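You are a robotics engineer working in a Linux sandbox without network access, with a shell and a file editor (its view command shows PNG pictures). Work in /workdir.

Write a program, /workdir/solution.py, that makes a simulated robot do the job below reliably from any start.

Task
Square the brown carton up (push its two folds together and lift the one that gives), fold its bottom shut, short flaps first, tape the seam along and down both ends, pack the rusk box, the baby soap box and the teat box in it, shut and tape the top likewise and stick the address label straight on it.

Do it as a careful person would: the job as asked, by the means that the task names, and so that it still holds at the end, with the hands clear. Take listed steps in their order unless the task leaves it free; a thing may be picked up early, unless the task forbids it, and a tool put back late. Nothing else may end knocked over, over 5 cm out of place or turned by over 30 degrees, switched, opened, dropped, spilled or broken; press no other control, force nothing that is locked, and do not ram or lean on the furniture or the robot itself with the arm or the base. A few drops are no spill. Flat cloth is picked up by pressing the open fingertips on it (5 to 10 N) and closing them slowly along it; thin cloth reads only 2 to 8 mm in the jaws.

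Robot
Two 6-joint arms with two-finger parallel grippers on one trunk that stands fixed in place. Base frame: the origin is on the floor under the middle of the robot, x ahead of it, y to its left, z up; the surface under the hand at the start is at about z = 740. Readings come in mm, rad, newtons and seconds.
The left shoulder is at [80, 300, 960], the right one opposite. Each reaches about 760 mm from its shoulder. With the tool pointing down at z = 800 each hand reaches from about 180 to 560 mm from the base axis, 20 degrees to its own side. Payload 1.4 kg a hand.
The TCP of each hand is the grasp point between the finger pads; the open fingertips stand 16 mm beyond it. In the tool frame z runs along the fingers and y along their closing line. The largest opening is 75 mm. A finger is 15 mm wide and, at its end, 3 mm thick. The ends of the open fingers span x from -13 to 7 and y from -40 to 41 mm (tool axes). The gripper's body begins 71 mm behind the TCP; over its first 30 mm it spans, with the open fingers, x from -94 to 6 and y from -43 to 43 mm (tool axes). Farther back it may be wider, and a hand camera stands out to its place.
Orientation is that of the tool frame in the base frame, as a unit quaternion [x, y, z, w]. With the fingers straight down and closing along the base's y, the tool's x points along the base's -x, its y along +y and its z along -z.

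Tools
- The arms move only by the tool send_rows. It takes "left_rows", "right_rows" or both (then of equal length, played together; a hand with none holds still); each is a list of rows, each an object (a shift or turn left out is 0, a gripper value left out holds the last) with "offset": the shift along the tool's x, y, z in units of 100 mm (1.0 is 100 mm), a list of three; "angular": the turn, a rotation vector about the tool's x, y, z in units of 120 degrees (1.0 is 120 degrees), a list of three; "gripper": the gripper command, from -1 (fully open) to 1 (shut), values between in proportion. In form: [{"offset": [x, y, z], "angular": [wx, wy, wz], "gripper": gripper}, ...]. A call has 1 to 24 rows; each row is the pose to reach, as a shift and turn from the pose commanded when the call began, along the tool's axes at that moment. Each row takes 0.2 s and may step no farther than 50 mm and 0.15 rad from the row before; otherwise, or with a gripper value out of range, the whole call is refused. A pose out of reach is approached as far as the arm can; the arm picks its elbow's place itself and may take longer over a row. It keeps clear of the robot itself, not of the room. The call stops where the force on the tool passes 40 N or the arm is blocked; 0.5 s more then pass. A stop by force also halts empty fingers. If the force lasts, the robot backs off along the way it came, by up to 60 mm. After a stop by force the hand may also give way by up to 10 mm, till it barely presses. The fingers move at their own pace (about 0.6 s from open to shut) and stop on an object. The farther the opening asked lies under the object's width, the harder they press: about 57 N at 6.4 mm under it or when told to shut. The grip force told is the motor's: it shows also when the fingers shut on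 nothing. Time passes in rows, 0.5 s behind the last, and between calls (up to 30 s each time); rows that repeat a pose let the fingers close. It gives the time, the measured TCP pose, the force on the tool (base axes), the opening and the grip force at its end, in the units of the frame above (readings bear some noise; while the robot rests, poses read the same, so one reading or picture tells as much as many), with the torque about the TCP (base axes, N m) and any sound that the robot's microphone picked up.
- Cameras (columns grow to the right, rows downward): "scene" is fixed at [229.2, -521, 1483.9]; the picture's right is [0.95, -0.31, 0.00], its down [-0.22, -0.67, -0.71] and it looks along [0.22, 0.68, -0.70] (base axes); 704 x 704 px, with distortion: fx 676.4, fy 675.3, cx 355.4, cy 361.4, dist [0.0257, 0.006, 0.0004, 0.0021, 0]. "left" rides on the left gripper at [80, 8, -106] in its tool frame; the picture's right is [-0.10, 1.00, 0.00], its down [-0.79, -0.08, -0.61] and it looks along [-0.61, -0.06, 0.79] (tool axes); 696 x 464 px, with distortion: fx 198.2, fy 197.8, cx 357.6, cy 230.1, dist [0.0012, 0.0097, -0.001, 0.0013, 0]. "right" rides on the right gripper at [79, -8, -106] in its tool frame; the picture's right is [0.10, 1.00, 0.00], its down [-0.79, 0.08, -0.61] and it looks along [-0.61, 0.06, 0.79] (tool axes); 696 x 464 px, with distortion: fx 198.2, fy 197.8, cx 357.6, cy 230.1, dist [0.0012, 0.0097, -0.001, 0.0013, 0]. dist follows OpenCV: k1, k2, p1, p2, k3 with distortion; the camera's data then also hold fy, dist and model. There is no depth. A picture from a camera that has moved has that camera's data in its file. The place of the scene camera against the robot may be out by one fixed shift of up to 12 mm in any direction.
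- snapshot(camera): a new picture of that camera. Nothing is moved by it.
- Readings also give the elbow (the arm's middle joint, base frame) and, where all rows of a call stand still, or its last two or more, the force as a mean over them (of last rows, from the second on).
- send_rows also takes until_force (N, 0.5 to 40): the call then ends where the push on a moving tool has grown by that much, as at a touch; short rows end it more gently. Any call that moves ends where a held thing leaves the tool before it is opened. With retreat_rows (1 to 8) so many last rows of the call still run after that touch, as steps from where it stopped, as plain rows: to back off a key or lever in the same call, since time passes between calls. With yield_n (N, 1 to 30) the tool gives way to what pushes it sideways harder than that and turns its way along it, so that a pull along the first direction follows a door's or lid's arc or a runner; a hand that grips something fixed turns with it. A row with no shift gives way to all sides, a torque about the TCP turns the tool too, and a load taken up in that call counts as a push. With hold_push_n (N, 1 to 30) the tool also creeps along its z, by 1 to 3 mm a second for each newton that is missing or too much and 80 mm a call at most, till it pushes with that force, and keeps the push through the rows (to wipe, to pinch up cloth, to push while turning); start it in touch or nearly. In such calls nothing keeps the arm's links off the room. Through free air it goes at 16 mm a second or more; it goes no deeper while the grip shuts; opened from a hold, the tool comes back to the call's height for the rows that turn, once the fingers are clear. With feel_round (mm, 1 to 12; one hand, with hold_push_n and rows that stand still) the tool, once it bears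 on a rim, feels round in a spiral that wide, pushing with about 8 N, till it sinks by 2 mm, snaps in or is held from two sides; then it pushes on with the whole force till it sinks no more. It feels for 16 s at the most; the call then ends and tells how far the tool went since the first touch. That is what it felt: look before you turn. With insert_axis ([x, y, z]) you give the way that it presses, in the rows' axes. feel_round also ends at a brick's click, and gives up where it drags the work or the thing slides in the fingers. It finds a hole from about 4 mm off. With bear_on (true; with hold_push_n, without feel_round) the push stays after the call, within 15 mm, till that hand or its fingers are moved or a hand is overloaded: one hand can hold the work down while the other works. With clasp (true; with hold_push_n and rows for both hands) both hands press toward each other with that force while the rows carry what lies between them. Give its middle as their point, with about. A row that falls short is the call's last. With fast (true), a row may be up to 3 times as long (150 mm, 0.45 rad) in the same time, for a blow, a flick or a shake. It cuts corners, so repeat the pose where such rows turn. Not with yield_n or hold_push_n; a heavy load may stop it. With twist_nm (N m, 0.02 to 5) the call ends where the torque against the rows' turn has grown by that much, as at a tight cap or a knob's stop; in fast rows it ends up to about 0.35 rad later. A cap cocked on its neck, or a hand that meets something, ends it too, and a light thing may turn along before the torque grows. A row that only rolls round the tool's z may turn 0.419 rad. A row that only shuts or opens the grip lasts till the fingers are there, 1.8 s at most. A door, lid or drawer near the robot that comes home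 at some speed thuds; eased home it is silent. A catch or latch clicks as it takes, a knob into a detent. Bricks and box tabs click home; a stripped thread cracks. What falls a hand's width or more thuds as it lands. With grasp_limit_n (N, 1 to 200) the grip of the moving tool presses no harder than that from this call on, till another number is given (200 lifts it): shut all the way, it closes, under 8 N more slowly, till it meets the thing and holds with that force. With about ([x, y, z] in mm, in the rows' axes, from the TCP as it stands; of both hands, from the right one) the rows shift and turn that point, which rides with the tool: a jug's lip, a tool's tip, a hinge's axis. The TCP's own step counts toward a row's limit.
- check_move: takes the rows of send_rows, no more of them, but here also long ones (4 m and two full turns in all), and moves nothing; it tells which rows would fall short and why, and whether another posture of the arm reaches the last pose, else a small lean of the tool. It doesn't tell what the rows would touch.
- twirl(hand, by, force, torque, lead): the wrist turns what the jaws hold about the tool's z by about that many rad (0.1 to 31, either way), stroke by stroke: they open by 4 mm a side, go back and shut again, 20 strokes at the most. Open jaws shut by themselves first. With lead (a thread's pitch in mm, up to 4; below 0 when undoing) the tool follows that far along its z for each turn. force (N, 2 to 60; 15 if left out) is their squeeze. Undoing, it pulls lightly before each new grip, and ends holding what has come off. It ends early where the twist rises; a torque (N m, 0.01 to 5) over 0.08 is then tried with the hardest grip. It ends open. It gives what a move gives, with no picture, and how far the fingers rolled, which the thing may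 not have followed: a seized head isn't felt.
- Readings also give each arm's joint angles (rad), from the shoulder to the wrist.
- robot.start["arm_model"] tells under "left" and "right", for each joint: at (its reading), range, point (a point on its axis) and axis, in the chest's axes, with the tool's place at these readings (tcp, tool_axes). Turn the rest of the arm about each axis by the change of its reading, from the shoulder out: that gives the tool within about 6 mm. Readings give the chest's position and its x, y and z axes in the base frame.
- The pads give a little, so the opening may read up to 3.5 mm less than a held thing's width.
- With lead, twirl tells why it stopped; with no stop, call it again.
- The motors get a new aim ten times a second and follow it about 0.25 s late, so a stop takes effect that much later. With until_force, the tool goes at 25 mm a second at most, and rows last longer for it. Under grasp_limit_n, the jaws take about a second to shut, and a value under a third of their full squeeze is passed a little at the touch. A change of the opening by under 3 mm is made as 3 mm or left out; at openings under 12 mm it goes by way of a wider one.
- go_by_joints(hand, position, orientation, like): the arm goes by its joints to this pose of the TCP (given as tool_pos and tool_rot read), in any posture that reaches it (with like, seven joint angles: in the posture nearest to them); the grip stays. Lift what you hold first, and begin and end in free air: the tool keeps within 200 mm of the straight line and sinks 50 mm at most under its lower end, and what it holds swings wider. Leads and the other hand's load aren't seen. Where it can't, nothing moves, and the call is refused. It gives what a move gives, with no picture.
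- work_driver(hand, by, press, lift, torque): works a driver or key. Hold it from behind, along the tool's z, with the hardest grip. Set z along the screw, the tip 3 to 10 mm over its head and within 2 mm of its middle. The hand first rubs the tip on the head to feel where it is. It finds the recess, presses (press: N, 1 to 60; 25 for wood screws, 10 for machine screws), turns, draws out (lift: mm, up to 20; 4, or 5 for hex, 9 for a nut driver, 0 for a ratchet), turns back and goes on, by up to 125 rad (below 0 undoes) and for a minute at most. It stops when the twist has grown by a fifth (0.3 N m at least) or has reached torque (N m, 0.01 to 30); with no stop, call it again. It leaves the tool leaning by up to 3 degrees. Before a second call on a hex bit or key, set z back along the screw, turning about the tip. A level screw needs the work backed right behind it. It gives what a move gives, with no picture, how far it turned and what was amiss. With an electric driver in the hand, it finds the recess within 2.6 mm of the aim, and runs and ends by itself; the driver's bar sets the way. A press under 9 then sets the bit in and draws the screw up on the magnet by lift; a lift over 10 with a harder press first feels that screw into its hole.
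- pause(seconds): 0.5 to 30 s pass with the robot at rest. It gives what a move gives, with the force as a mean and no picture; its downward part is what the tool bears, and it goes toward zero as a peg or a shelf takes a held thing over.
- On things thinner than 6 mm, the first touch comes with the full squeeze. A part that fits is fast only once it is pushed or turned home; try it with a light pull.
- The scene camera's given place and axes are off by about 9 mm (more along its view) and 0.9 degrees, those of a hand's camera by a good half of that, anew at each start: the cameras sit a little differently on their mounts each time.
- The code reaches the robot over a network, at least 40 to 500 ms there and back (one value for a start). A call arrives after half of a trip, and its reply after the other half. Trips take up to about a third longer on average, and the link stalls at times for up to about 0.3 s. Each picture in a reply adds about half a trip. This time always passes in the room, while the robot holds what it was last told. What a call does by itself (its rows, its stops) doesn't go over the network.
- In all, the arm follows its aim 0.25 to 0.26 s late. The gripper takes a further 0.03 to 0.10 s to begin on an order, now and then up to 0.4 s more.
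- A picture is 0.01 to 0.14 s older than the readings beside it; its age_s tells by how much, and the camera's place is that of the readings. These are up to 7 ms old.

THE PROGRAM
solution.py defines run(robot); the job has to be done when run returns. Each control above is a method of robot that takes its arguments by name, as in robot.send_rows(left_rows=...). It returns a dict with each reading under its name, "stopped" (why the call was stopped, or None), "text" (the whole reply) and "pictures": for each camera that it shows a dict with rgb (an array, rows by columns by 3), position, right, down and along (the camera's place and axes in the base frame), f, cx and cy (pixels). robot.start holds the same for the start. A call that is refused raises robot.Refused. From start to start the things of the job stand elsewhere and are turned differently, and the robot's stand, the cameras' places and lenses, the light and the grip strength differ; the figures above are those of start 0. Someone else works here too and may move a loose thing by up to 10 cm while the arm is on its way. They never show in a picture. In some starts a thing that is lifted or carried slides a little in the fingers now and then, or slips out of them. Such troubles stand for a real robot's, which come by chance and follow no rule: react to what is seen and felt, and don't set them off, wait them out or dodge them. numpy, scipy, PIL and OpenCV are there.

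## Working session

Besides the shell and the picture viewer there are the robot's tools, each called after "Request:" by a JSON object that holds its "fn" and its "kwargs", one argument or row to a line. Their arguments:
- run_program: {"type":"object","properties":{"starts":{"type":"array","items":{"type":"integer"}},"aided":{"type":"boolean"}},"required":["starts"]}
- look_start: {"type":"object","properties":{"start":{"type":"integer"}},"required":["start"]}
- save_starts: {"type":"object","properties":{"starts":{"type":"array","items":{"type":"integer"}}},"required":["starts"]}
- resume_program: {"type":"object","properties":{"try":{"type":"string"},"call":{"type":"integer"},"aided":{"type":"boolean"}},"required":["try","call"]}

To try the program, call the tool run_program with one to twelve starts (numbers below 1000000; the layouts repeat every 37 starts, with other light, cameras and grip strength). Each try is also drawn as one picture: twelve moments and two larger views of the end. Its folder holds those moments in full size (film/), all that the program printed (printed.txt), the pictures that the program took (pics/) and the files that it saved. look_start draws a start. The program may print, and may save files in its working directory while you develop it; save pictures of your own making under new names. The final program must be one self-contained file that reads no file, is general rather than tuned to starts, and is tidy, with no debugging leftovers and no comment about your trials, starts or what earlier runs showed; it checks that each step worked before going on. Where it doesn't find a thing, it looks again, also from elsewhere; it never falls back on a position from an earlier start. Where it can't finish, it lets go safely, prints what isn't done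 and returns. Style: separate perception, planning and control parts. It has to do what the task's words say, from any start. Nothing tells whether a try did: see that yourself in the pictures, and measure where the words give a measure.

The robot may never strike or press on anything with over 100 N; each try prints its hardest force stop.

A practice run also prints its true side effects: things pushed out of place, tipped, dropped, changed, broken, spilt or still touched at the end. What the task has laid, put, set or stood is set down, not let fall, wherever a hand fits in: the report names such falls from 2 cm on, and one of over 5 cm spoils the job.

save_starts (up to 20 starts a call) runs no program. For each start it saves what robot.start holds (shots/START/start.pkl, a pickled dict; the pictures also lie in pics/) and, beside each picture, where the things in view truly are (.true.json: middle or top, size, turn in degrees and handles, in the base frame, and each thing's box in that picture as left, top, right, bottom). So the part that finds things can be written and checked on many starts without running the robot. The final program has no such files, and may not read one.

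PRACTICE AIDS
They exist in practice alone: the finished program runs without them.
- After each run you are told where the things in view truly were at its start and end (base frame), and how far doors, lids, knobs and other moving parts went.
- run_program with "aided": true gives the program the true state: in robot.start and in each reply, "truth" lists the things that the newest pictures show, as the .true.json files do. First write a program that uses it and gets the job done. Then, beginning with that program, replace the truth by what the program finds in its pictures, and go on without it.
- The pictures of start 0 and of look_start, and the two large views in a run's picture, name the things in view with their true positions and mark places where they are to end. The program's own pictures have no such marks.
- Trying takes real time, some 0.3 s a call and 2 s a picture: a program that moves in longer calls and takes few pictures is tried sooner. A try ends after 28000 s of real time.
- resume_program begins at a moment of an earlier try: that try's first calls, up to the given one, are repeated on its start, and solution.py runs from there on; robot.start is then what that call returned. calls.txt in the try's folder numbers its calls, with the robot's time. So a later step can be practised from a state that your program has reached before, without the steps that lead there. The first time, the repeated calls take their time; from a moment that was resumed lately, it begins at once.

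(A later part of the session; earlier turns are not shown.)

```bash
cd /workdir && cat src/d_control.py; cat dev/harness.py
```

```text
# ----------------------------------------------------------------- control

PARKED = {LEFT: pose((330, 330, 960), down(0)), RIGHT: pose((380, -380, 930), down(0))}
MOST_WIND_UP = np.array([7, 7, 5, 2.8, 2.8, 1.0]) / JOINT_STIFFNESS


def in_steps(ways, step, turn):
    """Cuts the hands' ways, each a list of poses from where it is, into equally many steps of at most this length and turn."""
    paths = {hand: [] for hand in ways}
    for i in range(1, max(map(len, ways.values()))):
        legs = {hand: (way[min(i, len(way)) - 1], way[min(i, len(way) - 1)]) for hand, way in ways.items()}
        count = 1 + int(max(max(np.divide(gap(*leg), (step, turn))) for leg in legs.values()))
        for hand, leg in legs.items():
            paths[hand] += [between(*leg, (k + 1) / count) for k in range(count)]
    return paths


class Arms:
    """Moves both arms by poses in the base frame and keeps their readings."""

    def __init__(self, robot, room):
        self.robot, self.room = robot, room
        self.calibration = {hand: Calibration(hand) for hand in HANDS}
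        self.reading, self.read, self.angles, self.opening, self.heard = {}, {}, {}, {}, []
        self.adrift = set()
        self.absorb(robot.start)
        self.command, self.aim = dict(self.reading), dict(self.read)
        self.bias = {hand: np.zeros(6) for hand in HANDS}
        self.held = {}

    def absorb(self, reply):
        for hand in HANDS:
            if hand + "_tool_pos" in reply:
                self.reading[hand] = pose(reply[hand + "_tool_pos"], Rotation.from_quat(reply[hand + "_tool_rot"]).as_matrix())
                self.read[hand] = self.calibration[hand].true(self.reading[hand])
                self.angles[hand], self.opening[hand] = reply[hand + "_joint angles"], reply[hand + "_width"]
        self.heard += [line for line in reply.get("text", "").split("\n") if line.startswith("heard")]
        return reply

    def call(self, control, **arguments):
        try:
            return self.absorb(getattr(self.robot, control)(**arguments))
        except self.robot.Refused as refusal:
            raise Trouble(refusal) from None

    def recalibrate(self, hand, calibration):
        self.calibration[hand] = calibration
        self.read[hand], self.aim[hand] = calibration.true(self.reading[hand]), calibration.true(self.command[hand])

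    def rows(self, hand, path, opening):
        rows = []
        for T in path:
            step = inv(self.command[hand]) @ T
            rows.append({"offset": (step[:3, 3] / 100).tolist(), "angular": (rotvec(step[:3, :3]) / np.radians(120)).tolist()})
            if opening is not None and hand not in self.held:
                rows[-1]["gripper"] = float(np.clip(1 - opening / 37.5, -1, 1))
        return rows

    def play(self, paths, jaws=None, **options):
        """Sends each hand through its poses, one row each, going on after a row that falls only slightly short."""
        ways = {hand: [self.command[hand], *map(self.calibration[hand].command, path)] for hand, path in paths.items()}
        commands = in_steps(ways, 49, 0.148)
        while any(commands.values()):
            rows = {hand + "_rows": self.rows(hand, path[:24], (jaws or {}).get(hand)) for hand, path in commands.items()}
            reply = self.call("send_rows", **rows, **options)
            short = re.search(r"\w+ hand out of reach.*?row (\d+).*?short by ([\d.]+) mm and ([\d.]+) rad", reply["text"])
            if reply["stopped"] or short:
                self.adrift |= set(HANDS)
            if reply["stopped"] or short and (float(short[2]) > 3 or float(short[3]) > 0.06):
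                self.command, self.aim = dict(self.reading), dict(self.read)
                raise Trouble(reply["stopped"] or short[0])
            done = int(short[1]) if short else 24
            for hand, path in commands.items():
                self.command[hand], commands[hand] = path[:done][-1], path[done:]
                self.aim[hand] = self.calibration[hand].true(self.command[hand]) if commands[hand] else paths[hand][-1]

    def regain(self, hand):
        """After a stop the commanded pose is known only roughly; an absolute move in free air makes it exact again."""
        if hand in self.adrift:
            T = self.command[hand]
            with suppress(Trouble):
                self.call("go_by_joints", hand=hand, position=T[:3, 3].tolist(), like=list(self.angles[hand]),
                          orientation=Rotation.from_matrix(T[:3, :3]).as_quat().tolist())
                self.adrift.remove(hand)
            log('regain', hand, hand in self.adrift, change_from(T, self.reading[hand]).round(1))

    def lines(self, goals, step=25, turn=0.12, jaws=None, **options):
        """Straight moves of one hand or both through their lists of poses."""
        ways = {hand: [self.aim[hand]] + (way if isinstance(way, list) else [way]) for hand, way in goals.items()}
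        self.play(in_steps(ways, step, turn), jaws, **options)

    def line(self, hand, way, jaws=None, **options):
        self.lines({hand: way}, jaws={hand: jaws}, **options)

    def grip(self, hand, opening, **options):
        self.play({hand: [self.aim[hand]]}, {hand: opening}, **options)

    def take_up(self, hand, name, grip):
        """Notes that a thing now goes with a hand; grip is the hand's pose in the thing's frame."""
        width = min(self.opening[hand], SIZES[name][1])
        self.held[hand] = SimpleNamespace(name=name, grip=grip, origin=self.room.things.pop(name)[0], width=width)

    def load(self, hand):
        return load_balls(self.held[hand].name, self.held[hand].grip) if hand in self.held else ()

    def clearance(self, hand, opening=0):
        other = OTHER[hand]
        balls = {h: np.array([*hand_balls(max(self.opening[h], opening * (h == hand))), *self.load(h)]) for h in HANDS}
        return Clearance(hand, balls[hand], self.room.blocks(), arm_balls(other, joints(other, self.read[other]), balls[other]))

    def travel(self, hand, T, jaws=None, step=40, turn=0.14):
        """Takes a hand to a pose through free air, round whatever is in the way."""
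        if leeway(hand, T) < 0:
            raise Trouble(f"out of the {hand} arm's reach")
        self.regain(hand)
        if near(self.aim[hand], T, 1, 0.01):
            return
        way = plan_path(self.clearance(hand, jaws or 0), joints(hand, self.aim[hand]), joints(hand, T))
        path = []
        for a, b in zip(way, way[1:]):
            probe = tool_pose(hand, np.linspace(a, b, 11))
            count = 1 + int(10 * max(max(np.divide(gap(A, B), (step, turn))) for A, B in zip(probe, probe[1:])))
            path += [*tool_pose(hand, np.linspace(a, b, count + 1)), tool_pose(hand, b)][1:]
        self.bias[hand] = np.zeros(6)
        self.play({hand: path[:-1]}, {hand: jaws})
        self.regain(hand)

    def park(self, hand):
        self.travel(hand, PARKED[hand], jaws=0)

    def withdraw(self, hand):
        """Takes a hand out of touch, along its fingers or upward, whichever leaves it more room."""
        def room(end):
            return sum(min(margin(hand, [between(T, end, f)], self.room.blocks(), self.load(hand)), 20) for f in (0.3, 0.6, 1))

        T = self.read[hand]
        best = max((T, backed(T, 45), raised(T, 45), raised(backed(T, 30), 30)), key=room)
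        self.line(hand, [T, T, best], jaws=max(self.opening[hand] + 12, 20) * (self.opening[hand] > 1), step=8)

    def leaning(self, hand, T, loads=()):
        """The aim that puts the soft arm at T while it exerts the loads."""
        q = joints(hand, T)
        if leeway(hand, T) < -0.1:
            raise Trouble(f"out of the {hand} arm's reach")
        return tool_pose(hand, q + np.clip(wind_up(hand, q, loads) + self.bias[hand], -MOST_WIND_UP, MOST_WIND_UP))

    def servo(self, hand, T, loads=(), along=None, within=4.0, tries=2, step=6, turn=0.06):
        """Moves to T under the expected loads and makes up for what the joints give way; tells the miss."""
        for _ in range(tries):
            self.lines({hand: self.leaning(hand, T, loads), **(along or {})}, step, turn)
            error = joints(hand, T) - joints(hand, self.read[hand])
            self.bias[hand] = np.clip(self.bias[hand] + 0.7 * error, -MOST_WIND_UP, MOST_WIND_UP)
            miss = np.linalg.norm(tip_of(T) - tip_of(self.read[hand]))
            if miss < within:
                break
        return miss

    def settle(self, hand, T):
        """Moves to T in free air and makes up for the height that the joints' friction leaves it off."""
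        self.line(hand, T, step=5)
        for _ in range(3):
            miss = T[2, 3] - self.read[hand][2, 3]
            if abs(miss) > 0.7:
                self.line(hand, raised(self.aim[hand], miss))

    def feel_down(self, hand, T, step=5):
        """Presses lightly on what is thought to lie under the tool at T; tells how much higher it is."""
        for depth in range(step, 16, step):
            self.line(hand, raised(T, -depth), step=5)
            found = tip_of(self.read[hand])[2] - tip_of(T)[2]
            if found + depth > 3.5:
                break
        return found

    def lift(self, hand, height):
        self.line(hand, eased(hand, raised(self.aim[hand], height)), step=15)

    def lower(self, hand, T):
        """Goes down to T, but no farther than till what the hand holds bears on something."""
        start = self.aim[hand]
        depth = start[2, 3] - T[2, 3]
        for height in [h for h in (40, 32, 24, 16, 8) if h < depth - 4] + [0]:
            self.line(hand, between(T, start, height / depth), step=10)
            if self.read[hand][2, 3] > self.aim[hand][2, 3] + 5:
                break
        log('lowered', height, round(self.read[hand][2, 3] - self.aim[hand][2, 3], 1))

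    def picture(self, camera):
        return self.call("snapshot", camera=camera)["pictures"][camera]
# ---- development harness (not part of the final program)
import os, sys, pickle, builtins, traceback
DRY = os.getcwd().startswith('/tmp/dry')
np.set_printoptions(precision=1, suppress=True, linewidth=200)
LOG = open('log.txt', 'w'); CALLS = open('who.txt', 'w')
def log(*a): builtins.print(*a, file=LOG, flush=True)
def ints(v): return str(np.round(v).astype(int).tolist()).replace(' ', '')
class Spy:
    def __init__(s, robot, n): s.r = robot; s.n = n; s.start = s.last = robot.start; s.Refused = robot.Refused; s.truth = {}; s.keep(robot.start)
    def keep(s, r):
        s.last = r; s.t = r.get('t', s.__dict__.get('t', 0))
        s.now = {t['name'].replace('brown carton ', ''): t for t in r.get('truth') or []}
        for k, t in s.now.items(): s.truth[k] = dict(t, t=s.t)
        return r
    def __getattr__(s, name):
        def call(**k):
            job = s.__dict__.get('job')
            if job and not DRY: os.makedirs('st', exist_ok=True); pickle.dump(state_of(job), open(f'st/{s.n}.pkl', 'wb'))
            s.n += 1; r = s.keep(getattr(s.r, name)(**k)); f = sys._getframe(); who = []
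            while f:
                if isinstance(f.f_locals.get('self'), Job) or f.f_code.co_name == 'trial': who.append(f'{f.f_code.co_name}:{f.f_lineno}')
                f = f.f_back
            builtins.print(s.n, f'{s.t:.0f}', name, *who[:2], r.get('stopped') or '', *[l for l in r.get('text', '').split('\n') if l.startswith('heard')], file=CALLS, flush=True)
            return r
        return call
def shot(job, cam, name):
    p = job.arms.picture(cam); a = job.arms
    if not DRY:
        pickle.dump(dict(p, read=dict(a.reading), opening=dict(a.opening), truth=a.robot.now), open(name + '.pkl', 'wb')); cv2.imwrite(name + '.png', p['rgb'][:, :, ::-1])
    return p
def true_carton(T, guess):
    if not ('left wall' in T and 'right wall' in T):
        c = T.get('brown carton')
        if not c: return None
        d = toward(c['yaw']); d = d * np.sign(d @ guess[:3, 0]); n = np.cross(Z, d); m = np.array(c['centre'])
        return pose(m + n * 76.75 * np.sign(n @ (guess[:3, 3] - m)), frame(Z, d))
    a, c = [np.array(T[k]['centre']) for k in ('left wall', 'right wall')]; d = toward(T['brown carton']['yaw']) if 'brown carton' in T else unit((c - a) * [1, 1, 0])
    return pose((a + c) / 2, frame(Z, d * np.sign(d @ guess[:3, 0])))
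def note(job, tag='', snap=None, cam='scene'):
    a = job.arms; s = a.robot
    if snap: shot(job, cam, snap)
    T = s.now; ab = lambda k: ''.join(w[0] for w in k.split()[:2]); out = []
    if DRY: T = {}
    for h in HANDS:
        F = a.push(h); e = tip_of(a.read[h]) - tip_of(a.aim[h])
        if np.linalg.norm(e) > 3: out.append(f'{h[0].upper()}e{ints(e)}F{ints(F)}')
    out += [f'w{a.opening[h]:.1f}' for h in HANDS if 'pinch' in str(tag)]
    out += [f"{ab(k)}={T[k]['now']:.0f}" for k in sorted(T) if ('flap' in k and abs(T[k]['now']) > 3) or k == 'left wall']
    c = T.get('brown carton')
    if c and job.room.carton and c['tilt'] > 60:
        C = job.room.carton.pose; D = true_carton(T, C)
        out.append(f"d{ints(app(inv(C), D[:3, 3]))} {wrap(facing(D) - facing(C)):.1f}deg t{c['tilt']}")
    elif c: out.append(f"{ints(c['centre'])} y{c['yaw']:.0f} t{c['tilt']}")
    log(f'[{s.t:.0f}] {tag}', *out, *a.heard[getattr(a, 'told', 0):]); a.told = len(a.heard)
def gun_note(job, w):
    a = job.arms; C = job.room.carton.pose; G = a.read[RIGHT] @ inv(a.held[RIGHT].grip); t = a.robot.now.get('blue tape gun')
    c = a.robot.now.get('brown carton'); log(f'[{a.robot.t:.0f}] {w} roller{ints(app(inv(C) @ G, ROLLER))} n{np.degrees(np.arctan2(-G[:3, 0] @ C[:3, 0], -G[2, 0])):.0f}', ints(C[:3, :3].T @ (t['centre'] - G[:3, 3])) if t else '', 'd' + ints(app(inv(C), true_carton(a.robot.now, C)[:3, 3])) if c else '', *[l[7:] for l in a.heard[getattr(a, 'told', 0):]]); a.told = len(a.heard)
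TN = {'stuck label': 'address label', 'label': 'address label', 'gun': 'blue tape gun', 'carton': 'brown carton'}
def vision_miss(eyes, name, T):
    if name != 'carton':
        t = T.get(TN.get(name, name)); C = eyes.pose_of(name)
        return t and f"{ints(C[:3, 3] - t['centre'])}{wrap(heading(C[:3, 0]) - t['yaw'] + 90 * ('label' in name), 180):.0f}"
    P = np.array([b[0][:3, 3] for b in eyes.room.carton.panels()]); e = {}
    for k, t in T.items():
        if k == 'brown carton' or 'wall' in k or 'flap' in k:
            Q = P[::3] if 'flap' not in k else np.delete(P, slice(0, 12, 3), 0); d = Q - t['centre']; e[k] = d[np.linalg.norm(d, axis=1).argmin()]
    if e: m = np.median([*e.values()], 0); return f"{ints(m)}~{max(np.linalg.norm(v - m) for v in e.values()):.0f}"
def sight_note(eyes, view, name, fits): eyes.fits.append([100 * f[2] for f in fits])
_sight = Eyes.sight
def noted_sight(eyes, views, name, span=0, turn=0, scatter=1):
    if DRY: return True
    r = eyes.arms.robot; eyes.fits = []
    for view in views: pickle.dump(dict(state_of(r.job), view={k: v for k, v in vars(view).items() if k not in ('rgb', 'tone')}, truth=view.truth, args=(name, span, turn)), open(f'v/{view.n}_{name[:4]}{span or ""}.pkl', 'wb'))
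    ok = _sight(eyes, views, name, span, turn, scatter); f = sys._getframe()
    while (not isinstance(f.f_locals.get('self'), Job) or f.f_code.co_name in ('reach_for', 'approach', 'pinch')) and f.f_code.co_name not in ('trial', 'survey'): f = f.f_back
    c = eyes.room.carton
    if span: log(f'@{view.n} {f.f_code.co_name} {view.hand[0]} {name[:4]}', ints(eyes.fits[0] if len(views) == 1 else [max(q) for q in eyes.fits]), vision_miss(eyes, name, r.now if len(views) == 1 else r.truth) if ok else 'NO', ints([c.skew, *c.flaps.values()]) if name == 'carton' and len(views) == 1 else '')
    return ok
def place_note(eyes, name, hand, q, ch):
    r = eyes.arms.robot; f = sys._getframe()
    while not isinstance(f.f_locals.get('self'), Job) or f.f_code.co_name in ('reach_for', 'pinch'): f = f.f_back
    if not DRY: log(f'@{r.n} glance {f.f_code.co_name} {hand[0]} {name[:4]}', ints(eyes.fits[-1]), ints(ch[:2]), vision_miss(eyes, name, r.now))
Eyes.fits = []
_view = Eyes.view
def noted_view(eyes, hand, target):
    v = _view(eyes, hand, target); r = eyes.arms.robot; v.n, v.truth = r.n, r.now
    if not DRY: os.makedirs('v', exist_ok=True); cv2.imwrite(f'v/{r.n}.png', v.rgb[:, :, ::-1])
    return v
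Eyes.view = noted_view
Eyes.sight = noted_sight
def state_of(job):
    d = {k: v for k, v in job.__dict__.items() if k not in ('room', 'arms', 'eyes')}
    if d.get('layout'): d['layout'] = {k: v for k, v in vars(d['layout']).items() if k != 'room'}
    return dict(job=d, things=job.room.things, carton=job.room.carton and job.room.carton.__dict__, aim=job.arms.aim, bias=job.arms.bias, held=job.arms.held, command=job.arms.command, errors={h: c.errors for h, c in job.arms.calibration.items()}, doubt=job.eyes.doubt)
def mark(job, name):
    n = job.arms.robot.n; log(f'== {name}: call {n} t {job.arms.robot.t:.0f}')
    pickle.dump(state_of(job), open(f'state_{n}.pkl', 'wb'))
def restore(job, st):
    job.__dict__.update(st['job']); job.room.things = st['things']; a = job.arms
    if st['job'].get('layout'): job.layout = Layout.__new__(Layout); vars(job.layout).update(st['job']['layout'], room=job.room)
    if st['carton']: job.room.carton = Carton(None, 0); job.room.carton.__dict__.update(st['carton'])
    a.bias, a.held, a.command = st['bias'], st.get('held', {}), dict(st.get('command', st['aim']))
    for h in HANDS: a.recalibrate(h, Calibration(h, st['errors'][h]) if 'errors' in st else a.calibration[h])
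    if 'doubt' in st: job.eyes.doubt = st['doubt']
def begin(robot, run=None, call=0):
    job = Job(Spy(robot, call))
    f = f'/workdir/runs/{run}/state_{call}.pkl'; job.arms.robot.job = job
    if not os.path.exists(f): f = f'/workdir/runs/{run}/st/{call}.pkl'
    if run and os.path.exists(f):
        restore(job, pickle.load(open(f, 'rb')))
    if DRY:
        if run: job.arms.robot.r.T = dict(job.arms.command); job.arms.read = dict(job.arms.aim)
        play = job.arms.play
        def checked(paths, jaws=None, **k):
            a = job.arms; n = max(map(len, paths.values())); w = {}; m = 9; keep = dict(a.read)
            for i in range(n):
                a.read.update({h: p[min(i, len(p) - 1)] for h, p in paths.items()})
                for h in paths:
                    op = dict(a.opening)
                    if (jaws or {}).get(h) is not None and i > 2: a.opening[h] = jaws[h]
                    c = a.clearance(h); a.opening = op; m = min(m, leeway(h, a.read[h]))
                    for nm, v in zip(c.names, c(joints(h, a.read[h]))[0]): w[h[0] + ':' + nm] = min(w.get(h[0] + ':' + nm, 99), v)
            a.read = keep; w = {k: round(float(v)) for k, v in w.items() if v < 8}
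            if w or m < .06:
                f = sys._getframe()
                while not isinstance(f.f_locals.get('self'), Job) and f.f_code.co_name != 'trial': f = f.f_back
                log(f'  ! {f.f_code.co_name}:{f.f_lineno} m{m:.2f} {w}')
            return play(paths, jaws, **k)
        job.arms.play = checked
    return job
def things6(job):
    for k, c, size, yaw in (('rusk box', (286, 178, 760), (125, 55, 40), -86), ('baby soap box', (391, 177, 756), (85, 55, 32), -88), ('teat box', (388, 361, 760), (90, 48, 40), 9), ('feeder', (546, 190, 777), (118, 120, 75), 0), ('label', (520, 190, 815), (114, 76, 1), 0), ('gun', (414, -451, 769), SIZES['gun'], -6)):
        job.room.things[k] = block(pose(c, rot(Z, yaw)), size)
    job.room.things['instructions'] = block(pose((712, -66, 872), rot(Y, 28)), (6, 420, 300))
def run(robot):
    try: trial(robot)
    except Exception as e: log("FAIL", repr(e), *[f"{f.name}:{f.lineno}" for f in traceback.extract_tb(e.__traceback__)[3:]])
def tumble_note(job, C):
    T = job.arms.robot.now
    if not DRY: log('    ', *[k + ints(app(inv(C), T[k]['centre'])) for k in ('left wall', 'right wall', 'back wall', 'brown carton') if k in T])
def things_true(job):
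    T = job.arms.robot.truth; l = T['address label']; T.setdefault('label feeder', dict(l, centre=np.add(l['centre'], 26 * toward(l['yaw'] + 90) - 38 * Z), size=(120, 118, 75)))
    for k, name in (('rusk box',) * 2, ('baby soap box',) * 2, ('teat box',) * 2, ('feeder', 'label feeder'), ('label', 'address label')):
        job.room.things[k] = block(pose(T[name]['centre'], rot(Z, T[name]['yaw'])), T[name]['size'])
    F = job.room.things['feeder'][0] @ pose((0, 0, 0), rot(Z, 90))
    job.room.things['instructions'] = block(F @ pose((166, -256, 95), rot(Y, 28)), (6, 420, 300))
    job.room.things['gun'] = block(F @ pose((-132, -650, -8)), SIZES['gun'])

def fold_note(job, F, tag):
    a = job.arms; T = a.robot.now; c = T.get('brown carton', {}); w = next((abs(T[k]['now'] - o) for k, o in (('left wall', 0), ('right wall', 0), ('back wall', 180)) if k in T), 0)
    log(f'[{a.robot.t:.0f}]', tag, f'L{ints(tip_of(a.read[LEFT]) - tip_of(fold_stop(F, 0, 0)))}F{ints(a.push(LEFT)[1:])}' if tag < 75 else '', f'Re{ints(tip_of(a.read[RIGHT]) - tip_of(fold_lift(F, tag)))}F{ints(a.push(RIGHT)[1:])}', f'w{w:.0f} t{c.get("tilt")}', ints(app(inv(F), c['centre'])) if c else '', c.get('yaw'))
def flat_true(job):
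    T = job.arms.robot.truth; c = T.get('brown carton')
    F = pose((*c['centre'][:2], TABLE), rot(Z, c['yaw'] + 90)) if c else pose((T['right wall']['centre'][0], T['right wall']['centre'][1] + 185, TABLE))
    job.room.carton = Carton(lying_pose(F, 2), True); job.room.carton.skew = 88.0
if DRY:
    def dry_discover(eyes, view, name):
        r = eyes.room; T = eyes.arms.robot.truth; at = lambda t, d=0: pose((*t['centre'][:2], TABLE), rot(Z, t['yaw'] + d)); F = at(T['brown carton'], 90)
        r.lay_out(name, F if name == 'carton' else at(T['address label'], 90) if name == 'label' else at(T[name]) if name in GOODS else F @ pose((63, -443, 0), rot(Z, 12))); return True
    Eyes.discover = dry_discover
    Eyes.learn = lambda *a: None
    Eyes.is_in_place = lambda *a: True

def stages(job, first='find', last='put'):
    S = steps_of(job); N = list(S); at = lambda w: next(i for i, n in enumerate(N) if re.search(w, n))
    for name in N[at(first):at(last) + 1]:
        if not job.attempt(name, S[name]): return log('FAIL gave up', name)
        mark(job, name)
def trouble_note(job, e):
    log(f'TROUBLE @{job.arms.robot.n}', str(e)[:150], *[f"{f.name}:{f.lineno}" for f in traceback.extract_tb(e.__traceback__)[1:]])
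    if not DRY: shot(job, 'scene', f'trouble{job.arms.robot.n}')
def grip_note(eyes, hand, q, grip):
    a = eyes.arms; h = a.held[hand]; t = next((v for k, v in a.robot.now.items() if k.endswith(h.name)), None); T = a.read[hand]
    e = lambda g: ints(T[:3, :3].T @ (t['centre'] - (T @ inv(g))[:3, 3])) if t and not DRY else ''
    c = change_from(np.eye(4), inv(grip) @ h.grip); eyes.fits.clear()
    log(f'@{a.robot.n} grip {h.name[:4]} q{100 * q:.0f} slide', ints(c[[0, 2, 4]]), 'miss', e(h.grip), '>', e(grip))

def tape_note(eyes, view, cover):
    if not DRY: log(f'@{view.n} tape {view.hand[0]} {cover:.2f}')
def push(self, hand):
    """The force that the fingertips exert, reckoned from how far the joints trail their aims."""
    q = joints(hand, self.read[hand])
    weight = 1 / np.array([1, 1, 1, 0.15, 0.15, 0.15])
    torque = (joints(hand, self.aim[hand]) - q) * JOINT_STIFFNESS
    return np.linalg.lstsq(jacobian(hand, q, tip_of(self.read[hand])) * weight[:, None], torque * weight, rcond=None)[0]


Arms.push = push
def layout_note(T, margins): log('place', margins.__name__[:4], ints(T[:2, 3]), round(facing(T)), ints(list(margins(T))))
```

```bash
cd /workdir && cat dev/peek.py; cp dev/peek.py solution.py; grep -n "def let_spring" -B32 -A22 src/c_room.py; grep -n "def seam_hold" -A22 src/f_poses.py; grep -n "SPRUNG\b" src/*.py | head
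```

```text
def run(robot):
    r = robot.start
    print({k: r[k] for k in r if k.startswith(('right_tool', 'right_contact', 'left_tool_pos', 'left_contact', 't')) and k not in ('text', 'truth')})
    for cam in ('scene', 'right', 'left'):
        r = robot.snapshot(camera=cam)
        if cam != 'left':
            for t in r.get('truth') or []:
                if 'flap' not in t['name'] and 'carton' in t['name']:
                    print(cam, t['name'], t['centre'], t.get('yaw'), t.get('tilt'), t.get('now'))
37-def flap_frame(C, side, deg, end=1):
38-    """A flap's frame: x along its hinge, y to its free edge, z out of its outer face."""
39-    n = SIDES[side]
40-    half, inset = (HALF_LENGTH, CARD) if n[0] else (HALF_WIDTH, 0)
41-    y, z = end * Z * cosd(deg) - n * sind(deg), n * cosd(deg) + end * Z * sind(deg)
42-    return C @ pose(n * (half + CARD / 2) + Z * end * (HALF_HEIGHT - inset), frame(z, np.cross(y, z)))
43-
44-
45-def lying_pose(F, deg):
46-    """The carton on its front wall, opened by deg; F lies under that wall's middle, with x toward the top."""
47-    return F @ pose((0, -HALF_WIDTH * cosd(deg), CARD + HALF_WIDTH * sind(deg)), frame(-X, -Y))
48-
49-
50-def shadow(T):
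51-    """The level frame on the table under a pose."""
52-    return pose((*T[:2, 3], TABLE), rot(Z, heading(T[:3, 0])))
53-
54-
55-class Carton:
56-    """The erected carton: x along its length, z out of the end that is being worked on."""
57-
58-    def __init__(self, T, other_end_open, skew=0.0):
59-        self.pose = T
60-        self.skew = skew        # how far the short walls are turned clockwise from square
61-        self.flaps = dict.fromkeys(SIDES, 0.0)
62-        self.creased = {}       # the angles that bent flaps spring back to
63-        self.other_end_open, self.taped = other_end_open, False
64-
65-    def bend(self, side, deg):
66-        self.flaps[side] = min(deg, 90)
67-        self.creased[side] = max(self.creased.get(side, 0), 0.52 * deg)
68-
69:    def let_spring(self):
70-        """Long flaps that nothing holds do not stay down."""
71-        self.flaps.update({side: min(self.flaps[side], 50) for side in ("near long", "far long")})
72-
73-    def squared_about(self, side):
74-        """The pose of a square carton that shares this wall."""
75-        wall, turn = SIDES[side] * (HALF_LENGTH, HALF_WIDTH, 0), rot(Z, -self.skew)
76-        return self.pose @ (pose(wall, turn) @ pose(-wall) if "short" in side else pose(turn @ wall - wall))
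77-
78-    def nudged(self, change):
79-        """A copy with changes to its pose (six numbers), its skew and its four flaps."""
80-        other = copy.copy(self)
81-        other.pose, other.skew = nudged(self.pose, change), self.skew + change[6]
82-        other.flaps = {side: deg + more for (side, deg), more in zip(self.flaps.items(), change[7:])}
83-        return other
84-
85-    def panels(self):
86-        """Each wall and each flap as a thin block."""
87-        panels = []
88-        for side, n in SIDES.items():
89-            C = self.squared_about(side)
90-            distance, half = (HALF_LENGTH, HALF_WIDTH) if n[0] else (HALF_WIDTH, HALF_LENGTH)
91-            panels.append(block(C @ pose(n * (distance + CARD / 2), frame(n, Z)), (2 * HALF_HEIGHT, 2 * half, CARD)))
144:def seam_hold(C, deg=90):
145-    """The left fingertips on both long flaps, near the end where the tape will finish; with the jaws' opening."""
146-    _, across, height = app(flap_frame(np.eye(4), "far long", deg), (0, 56, CARD / 2))
147-    return put(app(C, (-60, 0, height)), aimed(35, facing(C) - 180), (7, 0, 16)), min(2 * across, 75)
148-
149-
150-def side_hold(C, height=0):
151-    """Shut fingertips on the far long flap, out of the tape gun's way."""
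152-    return put(app(C, (-80, 60, TOP + height)), aimed(58, -85, -45))
153-
154-
155-def wall_touch(point, normal, lean, slant):
156-    """Shut fingertips on an upright wall, slanted only about the tool's x so that their pads bear.
157-
158-    The hand comes from above, leaning away from the robot by 'lean'.
159-    """
160-    away = np.cross(normal, Z) * np.sign(normal[1])
161-    up = Z * cosd(lean) + away * sind(lean)
162-    return put(point + 2 * normal, frame(-normal * cosd(slant) - up * sind(slant), Z * sind(lean) - away * cosd(lean)))
163-
164-
165-BALANCE = -10 * Z                       # the centre of mass of the carton with one end shut
166-
src/f_poses.py:112:SPRUNG, HANDED_OVER = 40.0, 65.0        # where a long flap springs back to, and where one hand takes it over from the other
src/g_job.py:367:        self.roll_long_flap("near long", SPRUNG)
src/g_job.py:378:        self.approach(LEFT, "carton", lambda: raised(seam_hold(carton.pose, SPRUNG)[0], 40), 75, AJAR)
src/g_job.py:379:        for deg in (SPRUNG, 50, 62, 75, 90):
src/g_job.py:381:            self.press(LEFT, T, 13 * sind(deg) * (deg > SPRUNG), jaws=opening)
```

```bash
cd /workdir && grep -n "^class Eyes" -B14 -A330 src/e_vision.py
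```

```text
240-MOST_TURN = {"gun": 180, **dict.fromkeys(GOODS, 90)}
241-TABLE_PARTS = (LEFT, 350, 330), (LEFT, 450, 260), (LEFT, 450, 0), (RIGHT, 400, -130), (RIGHT, 380, -430), (RIGHT, 100, -540)
242-LEAP_COST = 0.05        # how much better a fit has to be where a thing is not expected
243-TAPE_WORTH = 0.15, 0.06, 0.06       # how much it counts for a fit that it has tape on the seam and on each end
244-# How far a thing may lie from where it is sought: shift and turn, then a carton's skew and flaps.
245-ANYWHERE = (150, 150, 0, 0, 0, 60)
246-LOOSE = (9, 9, 0, 0, 0, 4)
247-LYING = (9, 9, 2, 0, 0, 4, 7, 1, 1, 0, 1)
248-OPEN = (*LOOSE, 5, 3, 3, 3, 3)
249-BENT = (*LOOSE, 4, 9, 9, 9, 9)
250-AJAR = (5, 5, 0, 0, 0, 2.5, 2, 0, 0, 8, 8)
251-SHUT = (*LOOSE, 1.5)
252-
253-
254:class Eyes:
255-    """Finds things with the hand cameras.  One Kalman filter holds the doubt about them and about both arms."""
256-
257-    def __init__(self, arms):
258-        self.arms, self.room = arms, arms.room
259-        sizes = {LEFT: 15, RIGHT: 15, "carton": 11, **dict.fromkeys(TINTS, 6)}
260-        self.slots = dict(zip(sizes, np.split(np.arange(sum(sizes.values())), np.cumsum([*sizes.values()]))))
261-        self.doubt = np.zeros((sum(sizes.values()),) * 2)
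262-
263-    def distrust(self, name, spread):
264-        slot = self.slots[name]
265-        self.doubt[slot], self.doubt[:, slot] = 0, 0
266-        self.doubt[slot[:len(spread)], slot[:len(spread)]] = np.square(spread)
267-
268-    def view(self, hand, target):
269-        arms = self.arms
270-        picture, parts = arms.picture(hand), []
271-        for h in HANDS:
272-            balls = hand_balls(arms.opening[h])
273-            balls[:, 3] = np.maximum(balls[:, 3], 5 - 0.11 * balls[:, 2])
274-            parts.append(arm_balls(h, joints(h, arms.read[h]), balls[balls[:, 0] < 8] if h == hand else balls))
275-        return View(picture, arms.calibration[hand], arms.reading[hand], [np.hstack(part) for part in zip(*parts)], target)
276-
277-    def pose_of(self, name):
278-        return self.room.carton.pose if name == "carton" else self.room.things[name][0]
279-
280-    def shape(self, name):
281-        return carton_shape(self.room.carton) if name == "carton" else rigid_shape(name, self.pose_of(name))
282-
283-    def extent(self, name):
284-        """Points spread over a thing."""
285-        points = self.shape(name)(np.zeros(11))[0].reshape(-1, 3)
286-        return points[np.unique(np.rint(points / 30), axis=0, return_index=True)[1]]
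287-
288-    def screens(self, name):
289-        """The blocks that may hide a thing."""
290-        others = [other for other in (*GOODS, "gun", "feeder", "stand") if other != {"label": "feeder"}.get(name, name)]
291-        carton = self.room.carton.panels() if self.room.carton and name != "carton" else []
292-        return carton + [self.room.things[other] for other in others if other in self.room.things]
293-
294-    def places(self, view, name, span, turn):
295-        """Changes that take a thing to where the picture seems to show it."""
296-        if name == "gun":
297-            top, outline = raised(self.pose_of(name), 18), GUN_BLUE
298-        else:
299-            corners = self.shape(name)(np.zeros(11))[0].reshape(-1, 3)
300-            corners = corners[corners[:, 2] > corners[:, 2].max() - 12]
301-            middle, size, yaw = cv2.minAreaRect(corners[:, :2].astype(np.float32))
302-            top, outline = pose((*middle, np.percentile(corners[:, 2], 75)), rot(Z, yaw)), [rectangle(0, *size)]
303-        turns = np.arange(-turn, turn + 1, 5 if name == "carton" or turn < 10 else 10)
304-        leaps = likely_places(view, top, outline, TINTS.get(name), self.screens(name), span, turns)
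305-        if name == "carton" and self.room.carton.skew > 80:
306-            others = np.array([self.pose_of(other)[:3, 3] for other in TINTS if other in self.room.things])
307-            return [leap for leap in leaps if Obstacles({name: block(nudged(top, leap), (*size, 200))})(others).min() > 0][:9]
308-        return leaps[:5]
309-
310-    def match(self, view, name, span=0, turn=0, scatter=1.0):
311-        """Fits a thing to a picture, searching so far round its target; tells the quality, the changes and the doubt left."""
312-        def merit(change, _, quality, leap):
313-            if name == "carton" and self.room.carton.taped:
314-                C = nudged(self.pose_of(name), leap[:6] + change[:6])
315-                quality += sum(worth * tape_cover(view.nudged(change[-6:]), C, *line[1:]) for line, worth in zip(TAPE_LINES, TAPE_WORTH))
316-            return quality - LEAP_COST * leap.any()
317-
318-        calibration, slot, shape = self.arms.calibration[view.hand], self.slots[name], self.shape(name)
319-        view.camera = calibration.camera(view.reading, view.given)
320-        effect = np.zeros((len(slot) + 6, len(self.doubt)))
321-        effect[:-6, slot] = np.eye(len(slot))
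322-        effect[-6:, self.slots[view.hand]] = np.transpose([
323-            10 * change_from(view.camera, calibration.nudged(step).camera(view.reading, view.given)) for step in np.eye(15) / 10])
324-        prior = effect @ self.doubt @ effect.T + np.diag(np.r_[np.zeros(len(slot)), CAMERA_NOISE ** 2])
325-        leaps = [np.pad(leap, (0, len(slot) - 6)) for leap in [np.zeros(6)] + (self.places(view, name, span, turn) if span else [])]
326-        fits = [(*fit(view, lambda change: shape(leap + change), self.screens(name), prior, scatter), leap) for leap in leaps]
327-        change, posterior, quality, leap = max(fits, key=lambda found: merit(*found))
328-        sight_note(self, view, name, fits)
329-        gain = self.doubt @ effect.T @ np.linalg.pinv(prior, 1e-9, hermitian=True)
330-        changes = gain @ change
331-        changes[slot] += leap
332-        return quality - LEAP_COST * leap.any(), changes, self.doubt - gain @ (prior - posterior) @ gain.T
333-
334-    def sight(self, views, name, span=0, turn=0, scatter=1.0):
335-        """Searches pictures for a thing, so far round their targets, and learns from the best fit; tells if it was seen."""
336-        quality, changes, doubt = max((self.match(view, name, span, turn, scatter) for view in views), key=lambda found: found[0])
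337-        if quality < GOOD_FIT[name]:
338-            return False
339-        self.doubt = doubt
340-        for other, slot in self.slots.items():
341-            if other in HANDS:
342-                self.arms.recalibrate(other, self.arms.calibration[other].nudged(changes[slot]))
343-            elif other == "carton" and self.room.carton:
344-                vars(self.room.carton).update(vars(self.room.carton.nudged(changes[slot])))
345-            elif other in self.room.things:
346-                self.room.place(other, nudged(self.pose_of(other), changes[slot]))
347-        return True
348-
349-    def viewpoints(self, hand, points, name, normal):
350-        """Free and reachable poses from which the hand's camera sees these points well, good and near ones first."""
351-        def worth(T):
352-            x, y, z = (app(inv(T), points) - CAMERA_PLACE).T
353-            eye = app(T, CAMERA_PLACE)
354-            free = (x < 0.12 * z) & (-x < 0.55 * z + np.minimum(abs(y), 0.5 * z)) & (abs(y) < 1.1 * z)
355-            return (free * in_sight(eye, points, screens, clearance.other_arm) * (unit(eye - points) @ normal)).mean()
356-
357-        arms, middle = self.arms, points.mean(0)
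358-        clearance, screens = arms.clearance(hand), self.screens(name)
359-        least = 190 + 0.7 * np.linalg.norm(points - middle, axis=1).max()
360-        turns = [aimed(tilt, yaw, roll) for tilt in (6, 20, 34, 48) for yaw in range(-150, 181, 30) for roll in range(-160, 161, 40)]
361-        for further in ((0, 80), (-40, 40), (-80, -60, -20)):
362-            poses = [put(middle, R, CAMERA_PLACE + LINE_OF_SIGHT * (least + more)) for R in turns for more in further]
363-            poses = [(worth(T), T) for T in poses if is_easy(hand, T) and (clearance(joints(hand, T)) > clearance.wanted).all()]
364-            enough = max([0.2] + [0.85 * value for value, _ in poses])
365-            poses = [(stride(hand, T, arms.aim[hand]) / 4000 - value, T) for value, T in poses if value > enough]
366-            if len(poses) > 1:
367-                break
368-        return [T for _, T in sorted(poses, key=lambda rated: rated[0])]
369-
370-    def views(self, hand, points, name, count, here=False, normal=Z):
371-        """Pictures of these points: the first from near by, each further one from as different a posture as there is."""
372-        used, middle = [], middle_of(points)
373-        if here:
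374-            yield self.view(hand, middle)
375-        poses = self.viewpoints(hand, points, name, normal)
376-        for _ in poses[:count]:
377-            used.append(max(poses, key=lambda T: min([stride(hand, T, U) for U in used], default=0)))
378-            try:
379-                self.arms.travel(hand, used[-1], jaws=0)
380-            except Trouble:
381-                if hand in self.arms.held:
382-                    raise
383-            yield self.view(hand, middle)
384-
385-    def find(self, name, hand, spread=LOOSE, here=False):
386-        """Looks round a thing's last place, from several sides till a picture bears out where it is; tells its pose."""
387-        for view in self.views(hand, self.extent(name), name, 5, here):
388-            before = self.pose_of(name)
389-            self.distrust(name, spread)
390-            seen = self.sight([view], name, 140, MOST_TURN.get(name, 30))
391-            self.distrust(name, ())
392-            if seen and near(before, self.pose_of(name), 22, 0.2):
393-                return self.pose_of(name)
394-        raise Trouble(f"the {name} is not to be seen")
395-
396-    def tell_apart(self, states):
397-        """Takes the carton to be in that one of these states (pose, skew) which best fits a few pictures."""
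398-        def quality(state):
399-            carton.pose, carton.skew = state
400-            return sum(self.match(view, "carton", 160, 40)[0] for view in views)
401-
402-        carton, views = self.room.carton, list(self.views(LEFT, self.extent("carton"), "carton", 3))
403-        self.distrust("carton", LYING)
404-        log('apart', [round(100 * quality(state)) for state in states])
405-        carton.pose, carton.skew = max(states, key=quality)
406-        self.find("carton", LEFT, LYING if abs(carton.skew) > 5 else SHUT)
407-
408-    def is_in_place(self, name, hand, spread=LOOSE):
409-        """Tells from one picture, taken where the hand is, whether a thing is still where it was found."""
410-        self.distrust(name, spread)
411-        quality, changes, _ = self.match(self.view(hand, middle_of(self.extent(name))), name, 120, 5)
412-        self.distrust(name, ())
413-        place_note(self, name, hand, quality, changes[self.slots[name]])
414-        return DRY or quality > GOOD_FIT[name] and np.linalg.norm(changes[self.slots[name]][:2]) < 10
415-
416-    def looks_white(self, name, hand):
417-        """Tells from one picture, taken where the hand is, whether a label's place is lighter than its surroundings."""
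418-        view = self.view(hand, self.pose_of(name)[:3, 3])
419-        points = app(self.pose_of(name), LATTICE * SIZES[name] / 3)
420-        log('white', np.median(view.sample(view.tone, view.pixels(points[None]))) - np.median(view.tone))
421-        return np.median(view.sample(view.tone, view.pixels(points[None]))) > np.median(view.tone) - 0.05
422-
423-    def gun_hub(self):
424-        """The pixels that the blue hub of the held tape gun fills in the right hand's camera."""
425-        hub = app(self.arms.read[RIGHT] @ inv(self.arms.held[RIGHT].grip), GUN_HUB)
426-        view = self.view(RIGHT, hub)
427-        patches = cv2.connectedComponents((view.tone @ ORANGE < 0.05).astype(np.uint8))[1]
428-        column, row = view.pixels(hub).astype(int)
429-        return patches == patches[row, column]
430-
431-    def sees_tape(self, hand, line, normal):
432-        """Tells if tape covers a line on the carton; less is asked of the ends, which are seen only at a slant."""
433-        C, enough = self.room.carton.pose, 0.9 if normal[2] else 0.8
434-        for view in self.views(hand, app(C, tape_probes(line, normal)).reshape(-1, 3), None, 3, normal=C[:3, :3] @ unit(normal + Z)):
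435-            tape_note(self, view, tape_cover(view, C, line, normal))
436-            if DRY or tape_cover(view, C, line, normal, self.screens(None)) > enough:
437-                return True
438-        return False
439-
440-    def discover(self, views, name):
441-        """Searches pictures for a thing whose place is not yet known; the flat carton lies along the table, as the label does."""
442-        if name == "carton" and "label" not in self.room.things:
443-            return False
444-        self.room.lay_out(name, pose(OUT_OF_SIGHT, self.pose_of("label")[:3, :3] if name == "carton" else np.eye(3)))
445-        self.distrust(name, ANYWHERE)
446-        seen = self.sight(views, name, 230, {**MOST_TURN, "label": 60, "carton": 25}[name], 0.06)
447-        if not seen:
448-            self.room.take_out(name)
449-        return seen
450-
451-    def learn(self, views, names):
452-        """Fits known things to pictures, the clearest fits first, since each steadies the calibration for the next."""
453-        pairs = [(view, name) for view in views for name in names]
454-        for view, name in sorted(pairs, key=lambda pair: -self.match(*pair, scatter=1.5)[0]):
455-            self.sight([view], name, scatter=1.5)
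456-
457-    def survey(self, count):
458-        """Finds all things in so many pictures of each part of the table, and calibrates the arms by looking at them."""
459-        views = []
460-        for hand in HANDS[::-1]:
461-            self.distrust(hand, Calibration.SPREAD)
462-            self.arms.park(hand)
463-        for hand, out, aside in TABLE_PARTS:
464-            self.arms.park(OTHER[hand])
465-            views += self.views(hand, np.vstack([circle((out, aside, TABLE), radius) for radius in (100, 200)]), None, count)
466-        found = [name for name in THINGS if self.discover(views, name)]
467-        self.learn(views, found)
468-        if len(found) < len(THINGS):
469-            raise Trouble("not found: " + ", ".join(name for name in THINGS if name not in found))
470-        self.room.furnish()
471-        for hand in HANDS[::-1]:
472-            self.arms.park(OTHER[hand])
473-            targets = ("carton", 3), ("label" if hand == LEFT else "gun", 2)
474-            self.learn([view for name, looks in targets for view in self.views(hand, self.extent(name), name, looks)], THINGS)
475-        for name in THINGS:
476-            self.distrust(name, ())
```

Request:
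{"fn": "resume_program", "kwargs": {
  "try": "146_start493869",
  "call": 178,
  "aided": true
}}

```text
start 493869: the program crashed; ended at 383 s after 1 calls; force stops 0; side effects: tape gun is still touched; picture: runs/147_start493869/film.png
truly, at the start (base frame, mm): brown carton middle [384.0, -52.0, 742.0], turned -89.0 degrees; rusk box middle [262.0, 172.0, 760.0], turned -82.0 degrees; brown carton inside top [339.0, -52.0, 818.0], turned -89.0 degrees; baby soap box middle [391.0, 170.0, 756.0], turned -90.0 degrees; teat box middle [399.0, 297.0, 760.0], turned 49.0 degrees; address label middle [520.0, 190.0, 815.0], turned -90.0 degrees; brown carton front bottom flap middle [295.0, -53.0, 742.0], turned to 0.0 degrees (shut 90.0, open 0.0); brown carton left bottom flap middle [299.0, -18.0, 748.0], turned to 0.0 degrees (shut 90.0, open 0.0); brown carton left wall middle [384.0, -17.0, 748.0], turned to 2.0 degrees (shut 90.0, open 0.0); brown carton back bottom flap middle [297.0, -203.0, 751.0], turned to 0.0 degrees (shut 90.0, open 0.0); brown carton back wall middle [386.0, -202.0, 751.0], turned to 178.0 degrees (shut 90.0, open 0.0); brown carton left top flap middle [468.0, -16.0, 748.0], turned to 0.0 degrees (shut 90.0, open 0.0); brown carton front top flap middle [473.0, -51.0, 742.0], turned to 0.0 degrees (shut 90.0, open 0.0); brown carton right bottom flap middle [301.0, -238.0, 744.0], turned to -0.0 degrees (shut 90.0, open 0.0); brown carton right wall middle [386.0, -237.0, 744.0], turned to 2.0 degrees (shut 90.0, open 0.0); brown carton back top flap middle [475.0, -201.0, 751.0], turned to 0.0 degrees (shut 90.0, open 0.0)
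truly, at the end (base frame, mm): brown carton middle [321.0, 20.0, 866.0], turned -85.0 degrees; rusk box middle [262.0, 172.0, 760.0], turned -82.0 degrees; brown carton inside top [398.0, 27.0, 911.0], turned -85.0 degrees; baby soap box middle [392.0, 203.0, 756.0], turned -86.0 degrees; teat box middle [399.0, 297.0, 760.0], turned 49.0 degrees; address label middle [520.0, 190.0, 815.0], turned -90.0 degrees; blue tape gun middle [619.0, -194.0, 1022.0], turned 118.0 degrees; brown carton left wall middle [388.0, 136.0, 866.0], turned to 88.4 degrees (shut 90.0, open 0.0); brown carton left bottom flap middle [391.0, 98.0, 914.0], turned to 88.3 degrees (shut 90.0, open 0.0); brown carton left top flap middle [388.0, 136.0, 782.0], turned to 0.9 degrees (shut 90.0, open 0.0); brown carton right bottom flap middle [406.0, -49.0, 914.0], turned to 88.2 degrees (shut 90.0, open 0.0); brown carton right wall middle [409.0, -87.0, 866.0], turned to 88.4 degrees (shut 90.0, open 0.0); carton leaflet middle [737.0, -66.0, 873.0], turned -93.0 degrees; brown carton front bottom flap middle [352.0, 22.0, 940.0], turned to 52.7 degrees (shut 90.0, open 0.0); brown carton back bottom flap middle [445.0, 27.0, 941.0], turned to 52.1 degrees (shut 90.0, open 0.0); label feeder middle [546.0, 190.0, 777.0], turned -90.0 degrees
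truly, parts that move: brown carton front bottom flap turns from 90 (shut) to 0 (open) degrees: 0 at the start, -0.3 to 90.3 on the way, 52.7 at the end; brown carton left bottom flap turns from 90 (shut) to 0 (open) degrees: 0 at the start, -8.5 to 157.1 on the way, 88.3 at the end; brown carton left wall turns from 90 (shut) to 0 (open) degrees: 2 at the start, 2 to 135 on the way, 88.4 at the end; brown carton back bottom flap turns from 90 (shut) to 0 (open) degrees: 0 at the start, -1.4 to 90.3 on the way, 52.1 at the end; brown carton back wall turns from 90 (shut) to 0 (open) degrees: 178 at the start, 45 to 178 on the way, 92.5 at the end; brown carton left top flap turns from 90 (shut) to 0 (open) degrees: 0 at the start, 0 to 0.9 on the way, 0.9 at the end; brown carton front top flap turns from 90 (shut) to 0 (open) degrees: 0 at the start, -1.4 to 1.6 on the way, 1.6 at the end; brown carton right bottom flap turns from 90 (shut) to 0 (open) degrees: -0 at the start, -0 to 90 on the way, 88.2 at the end
{'t': 382.2, 'left_tool_pos': [330.9, 331.5, 960.6], 'left_contact_force': [5.4, -0.5, 1.3], 'right_tool_pos': [597.1, -205.6, 1080.0], 'right_tool_rot': [-0.156, 0.696, 0.398, 0.577], 'right_contact_force': [0.2, -0.5, -7.5]}
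scene brown carton [321.0, 20.0, 866.0] -85.0 90 None
Traceback (most recent call last):
  File "solution.py", line 9, in run
    print(cam, t['name'], t['centre'], t.get('yaw'), t.get('tilt'), t.get('now'))
                          ~^^^^^^^^^^
KeyError: 'centre'
```

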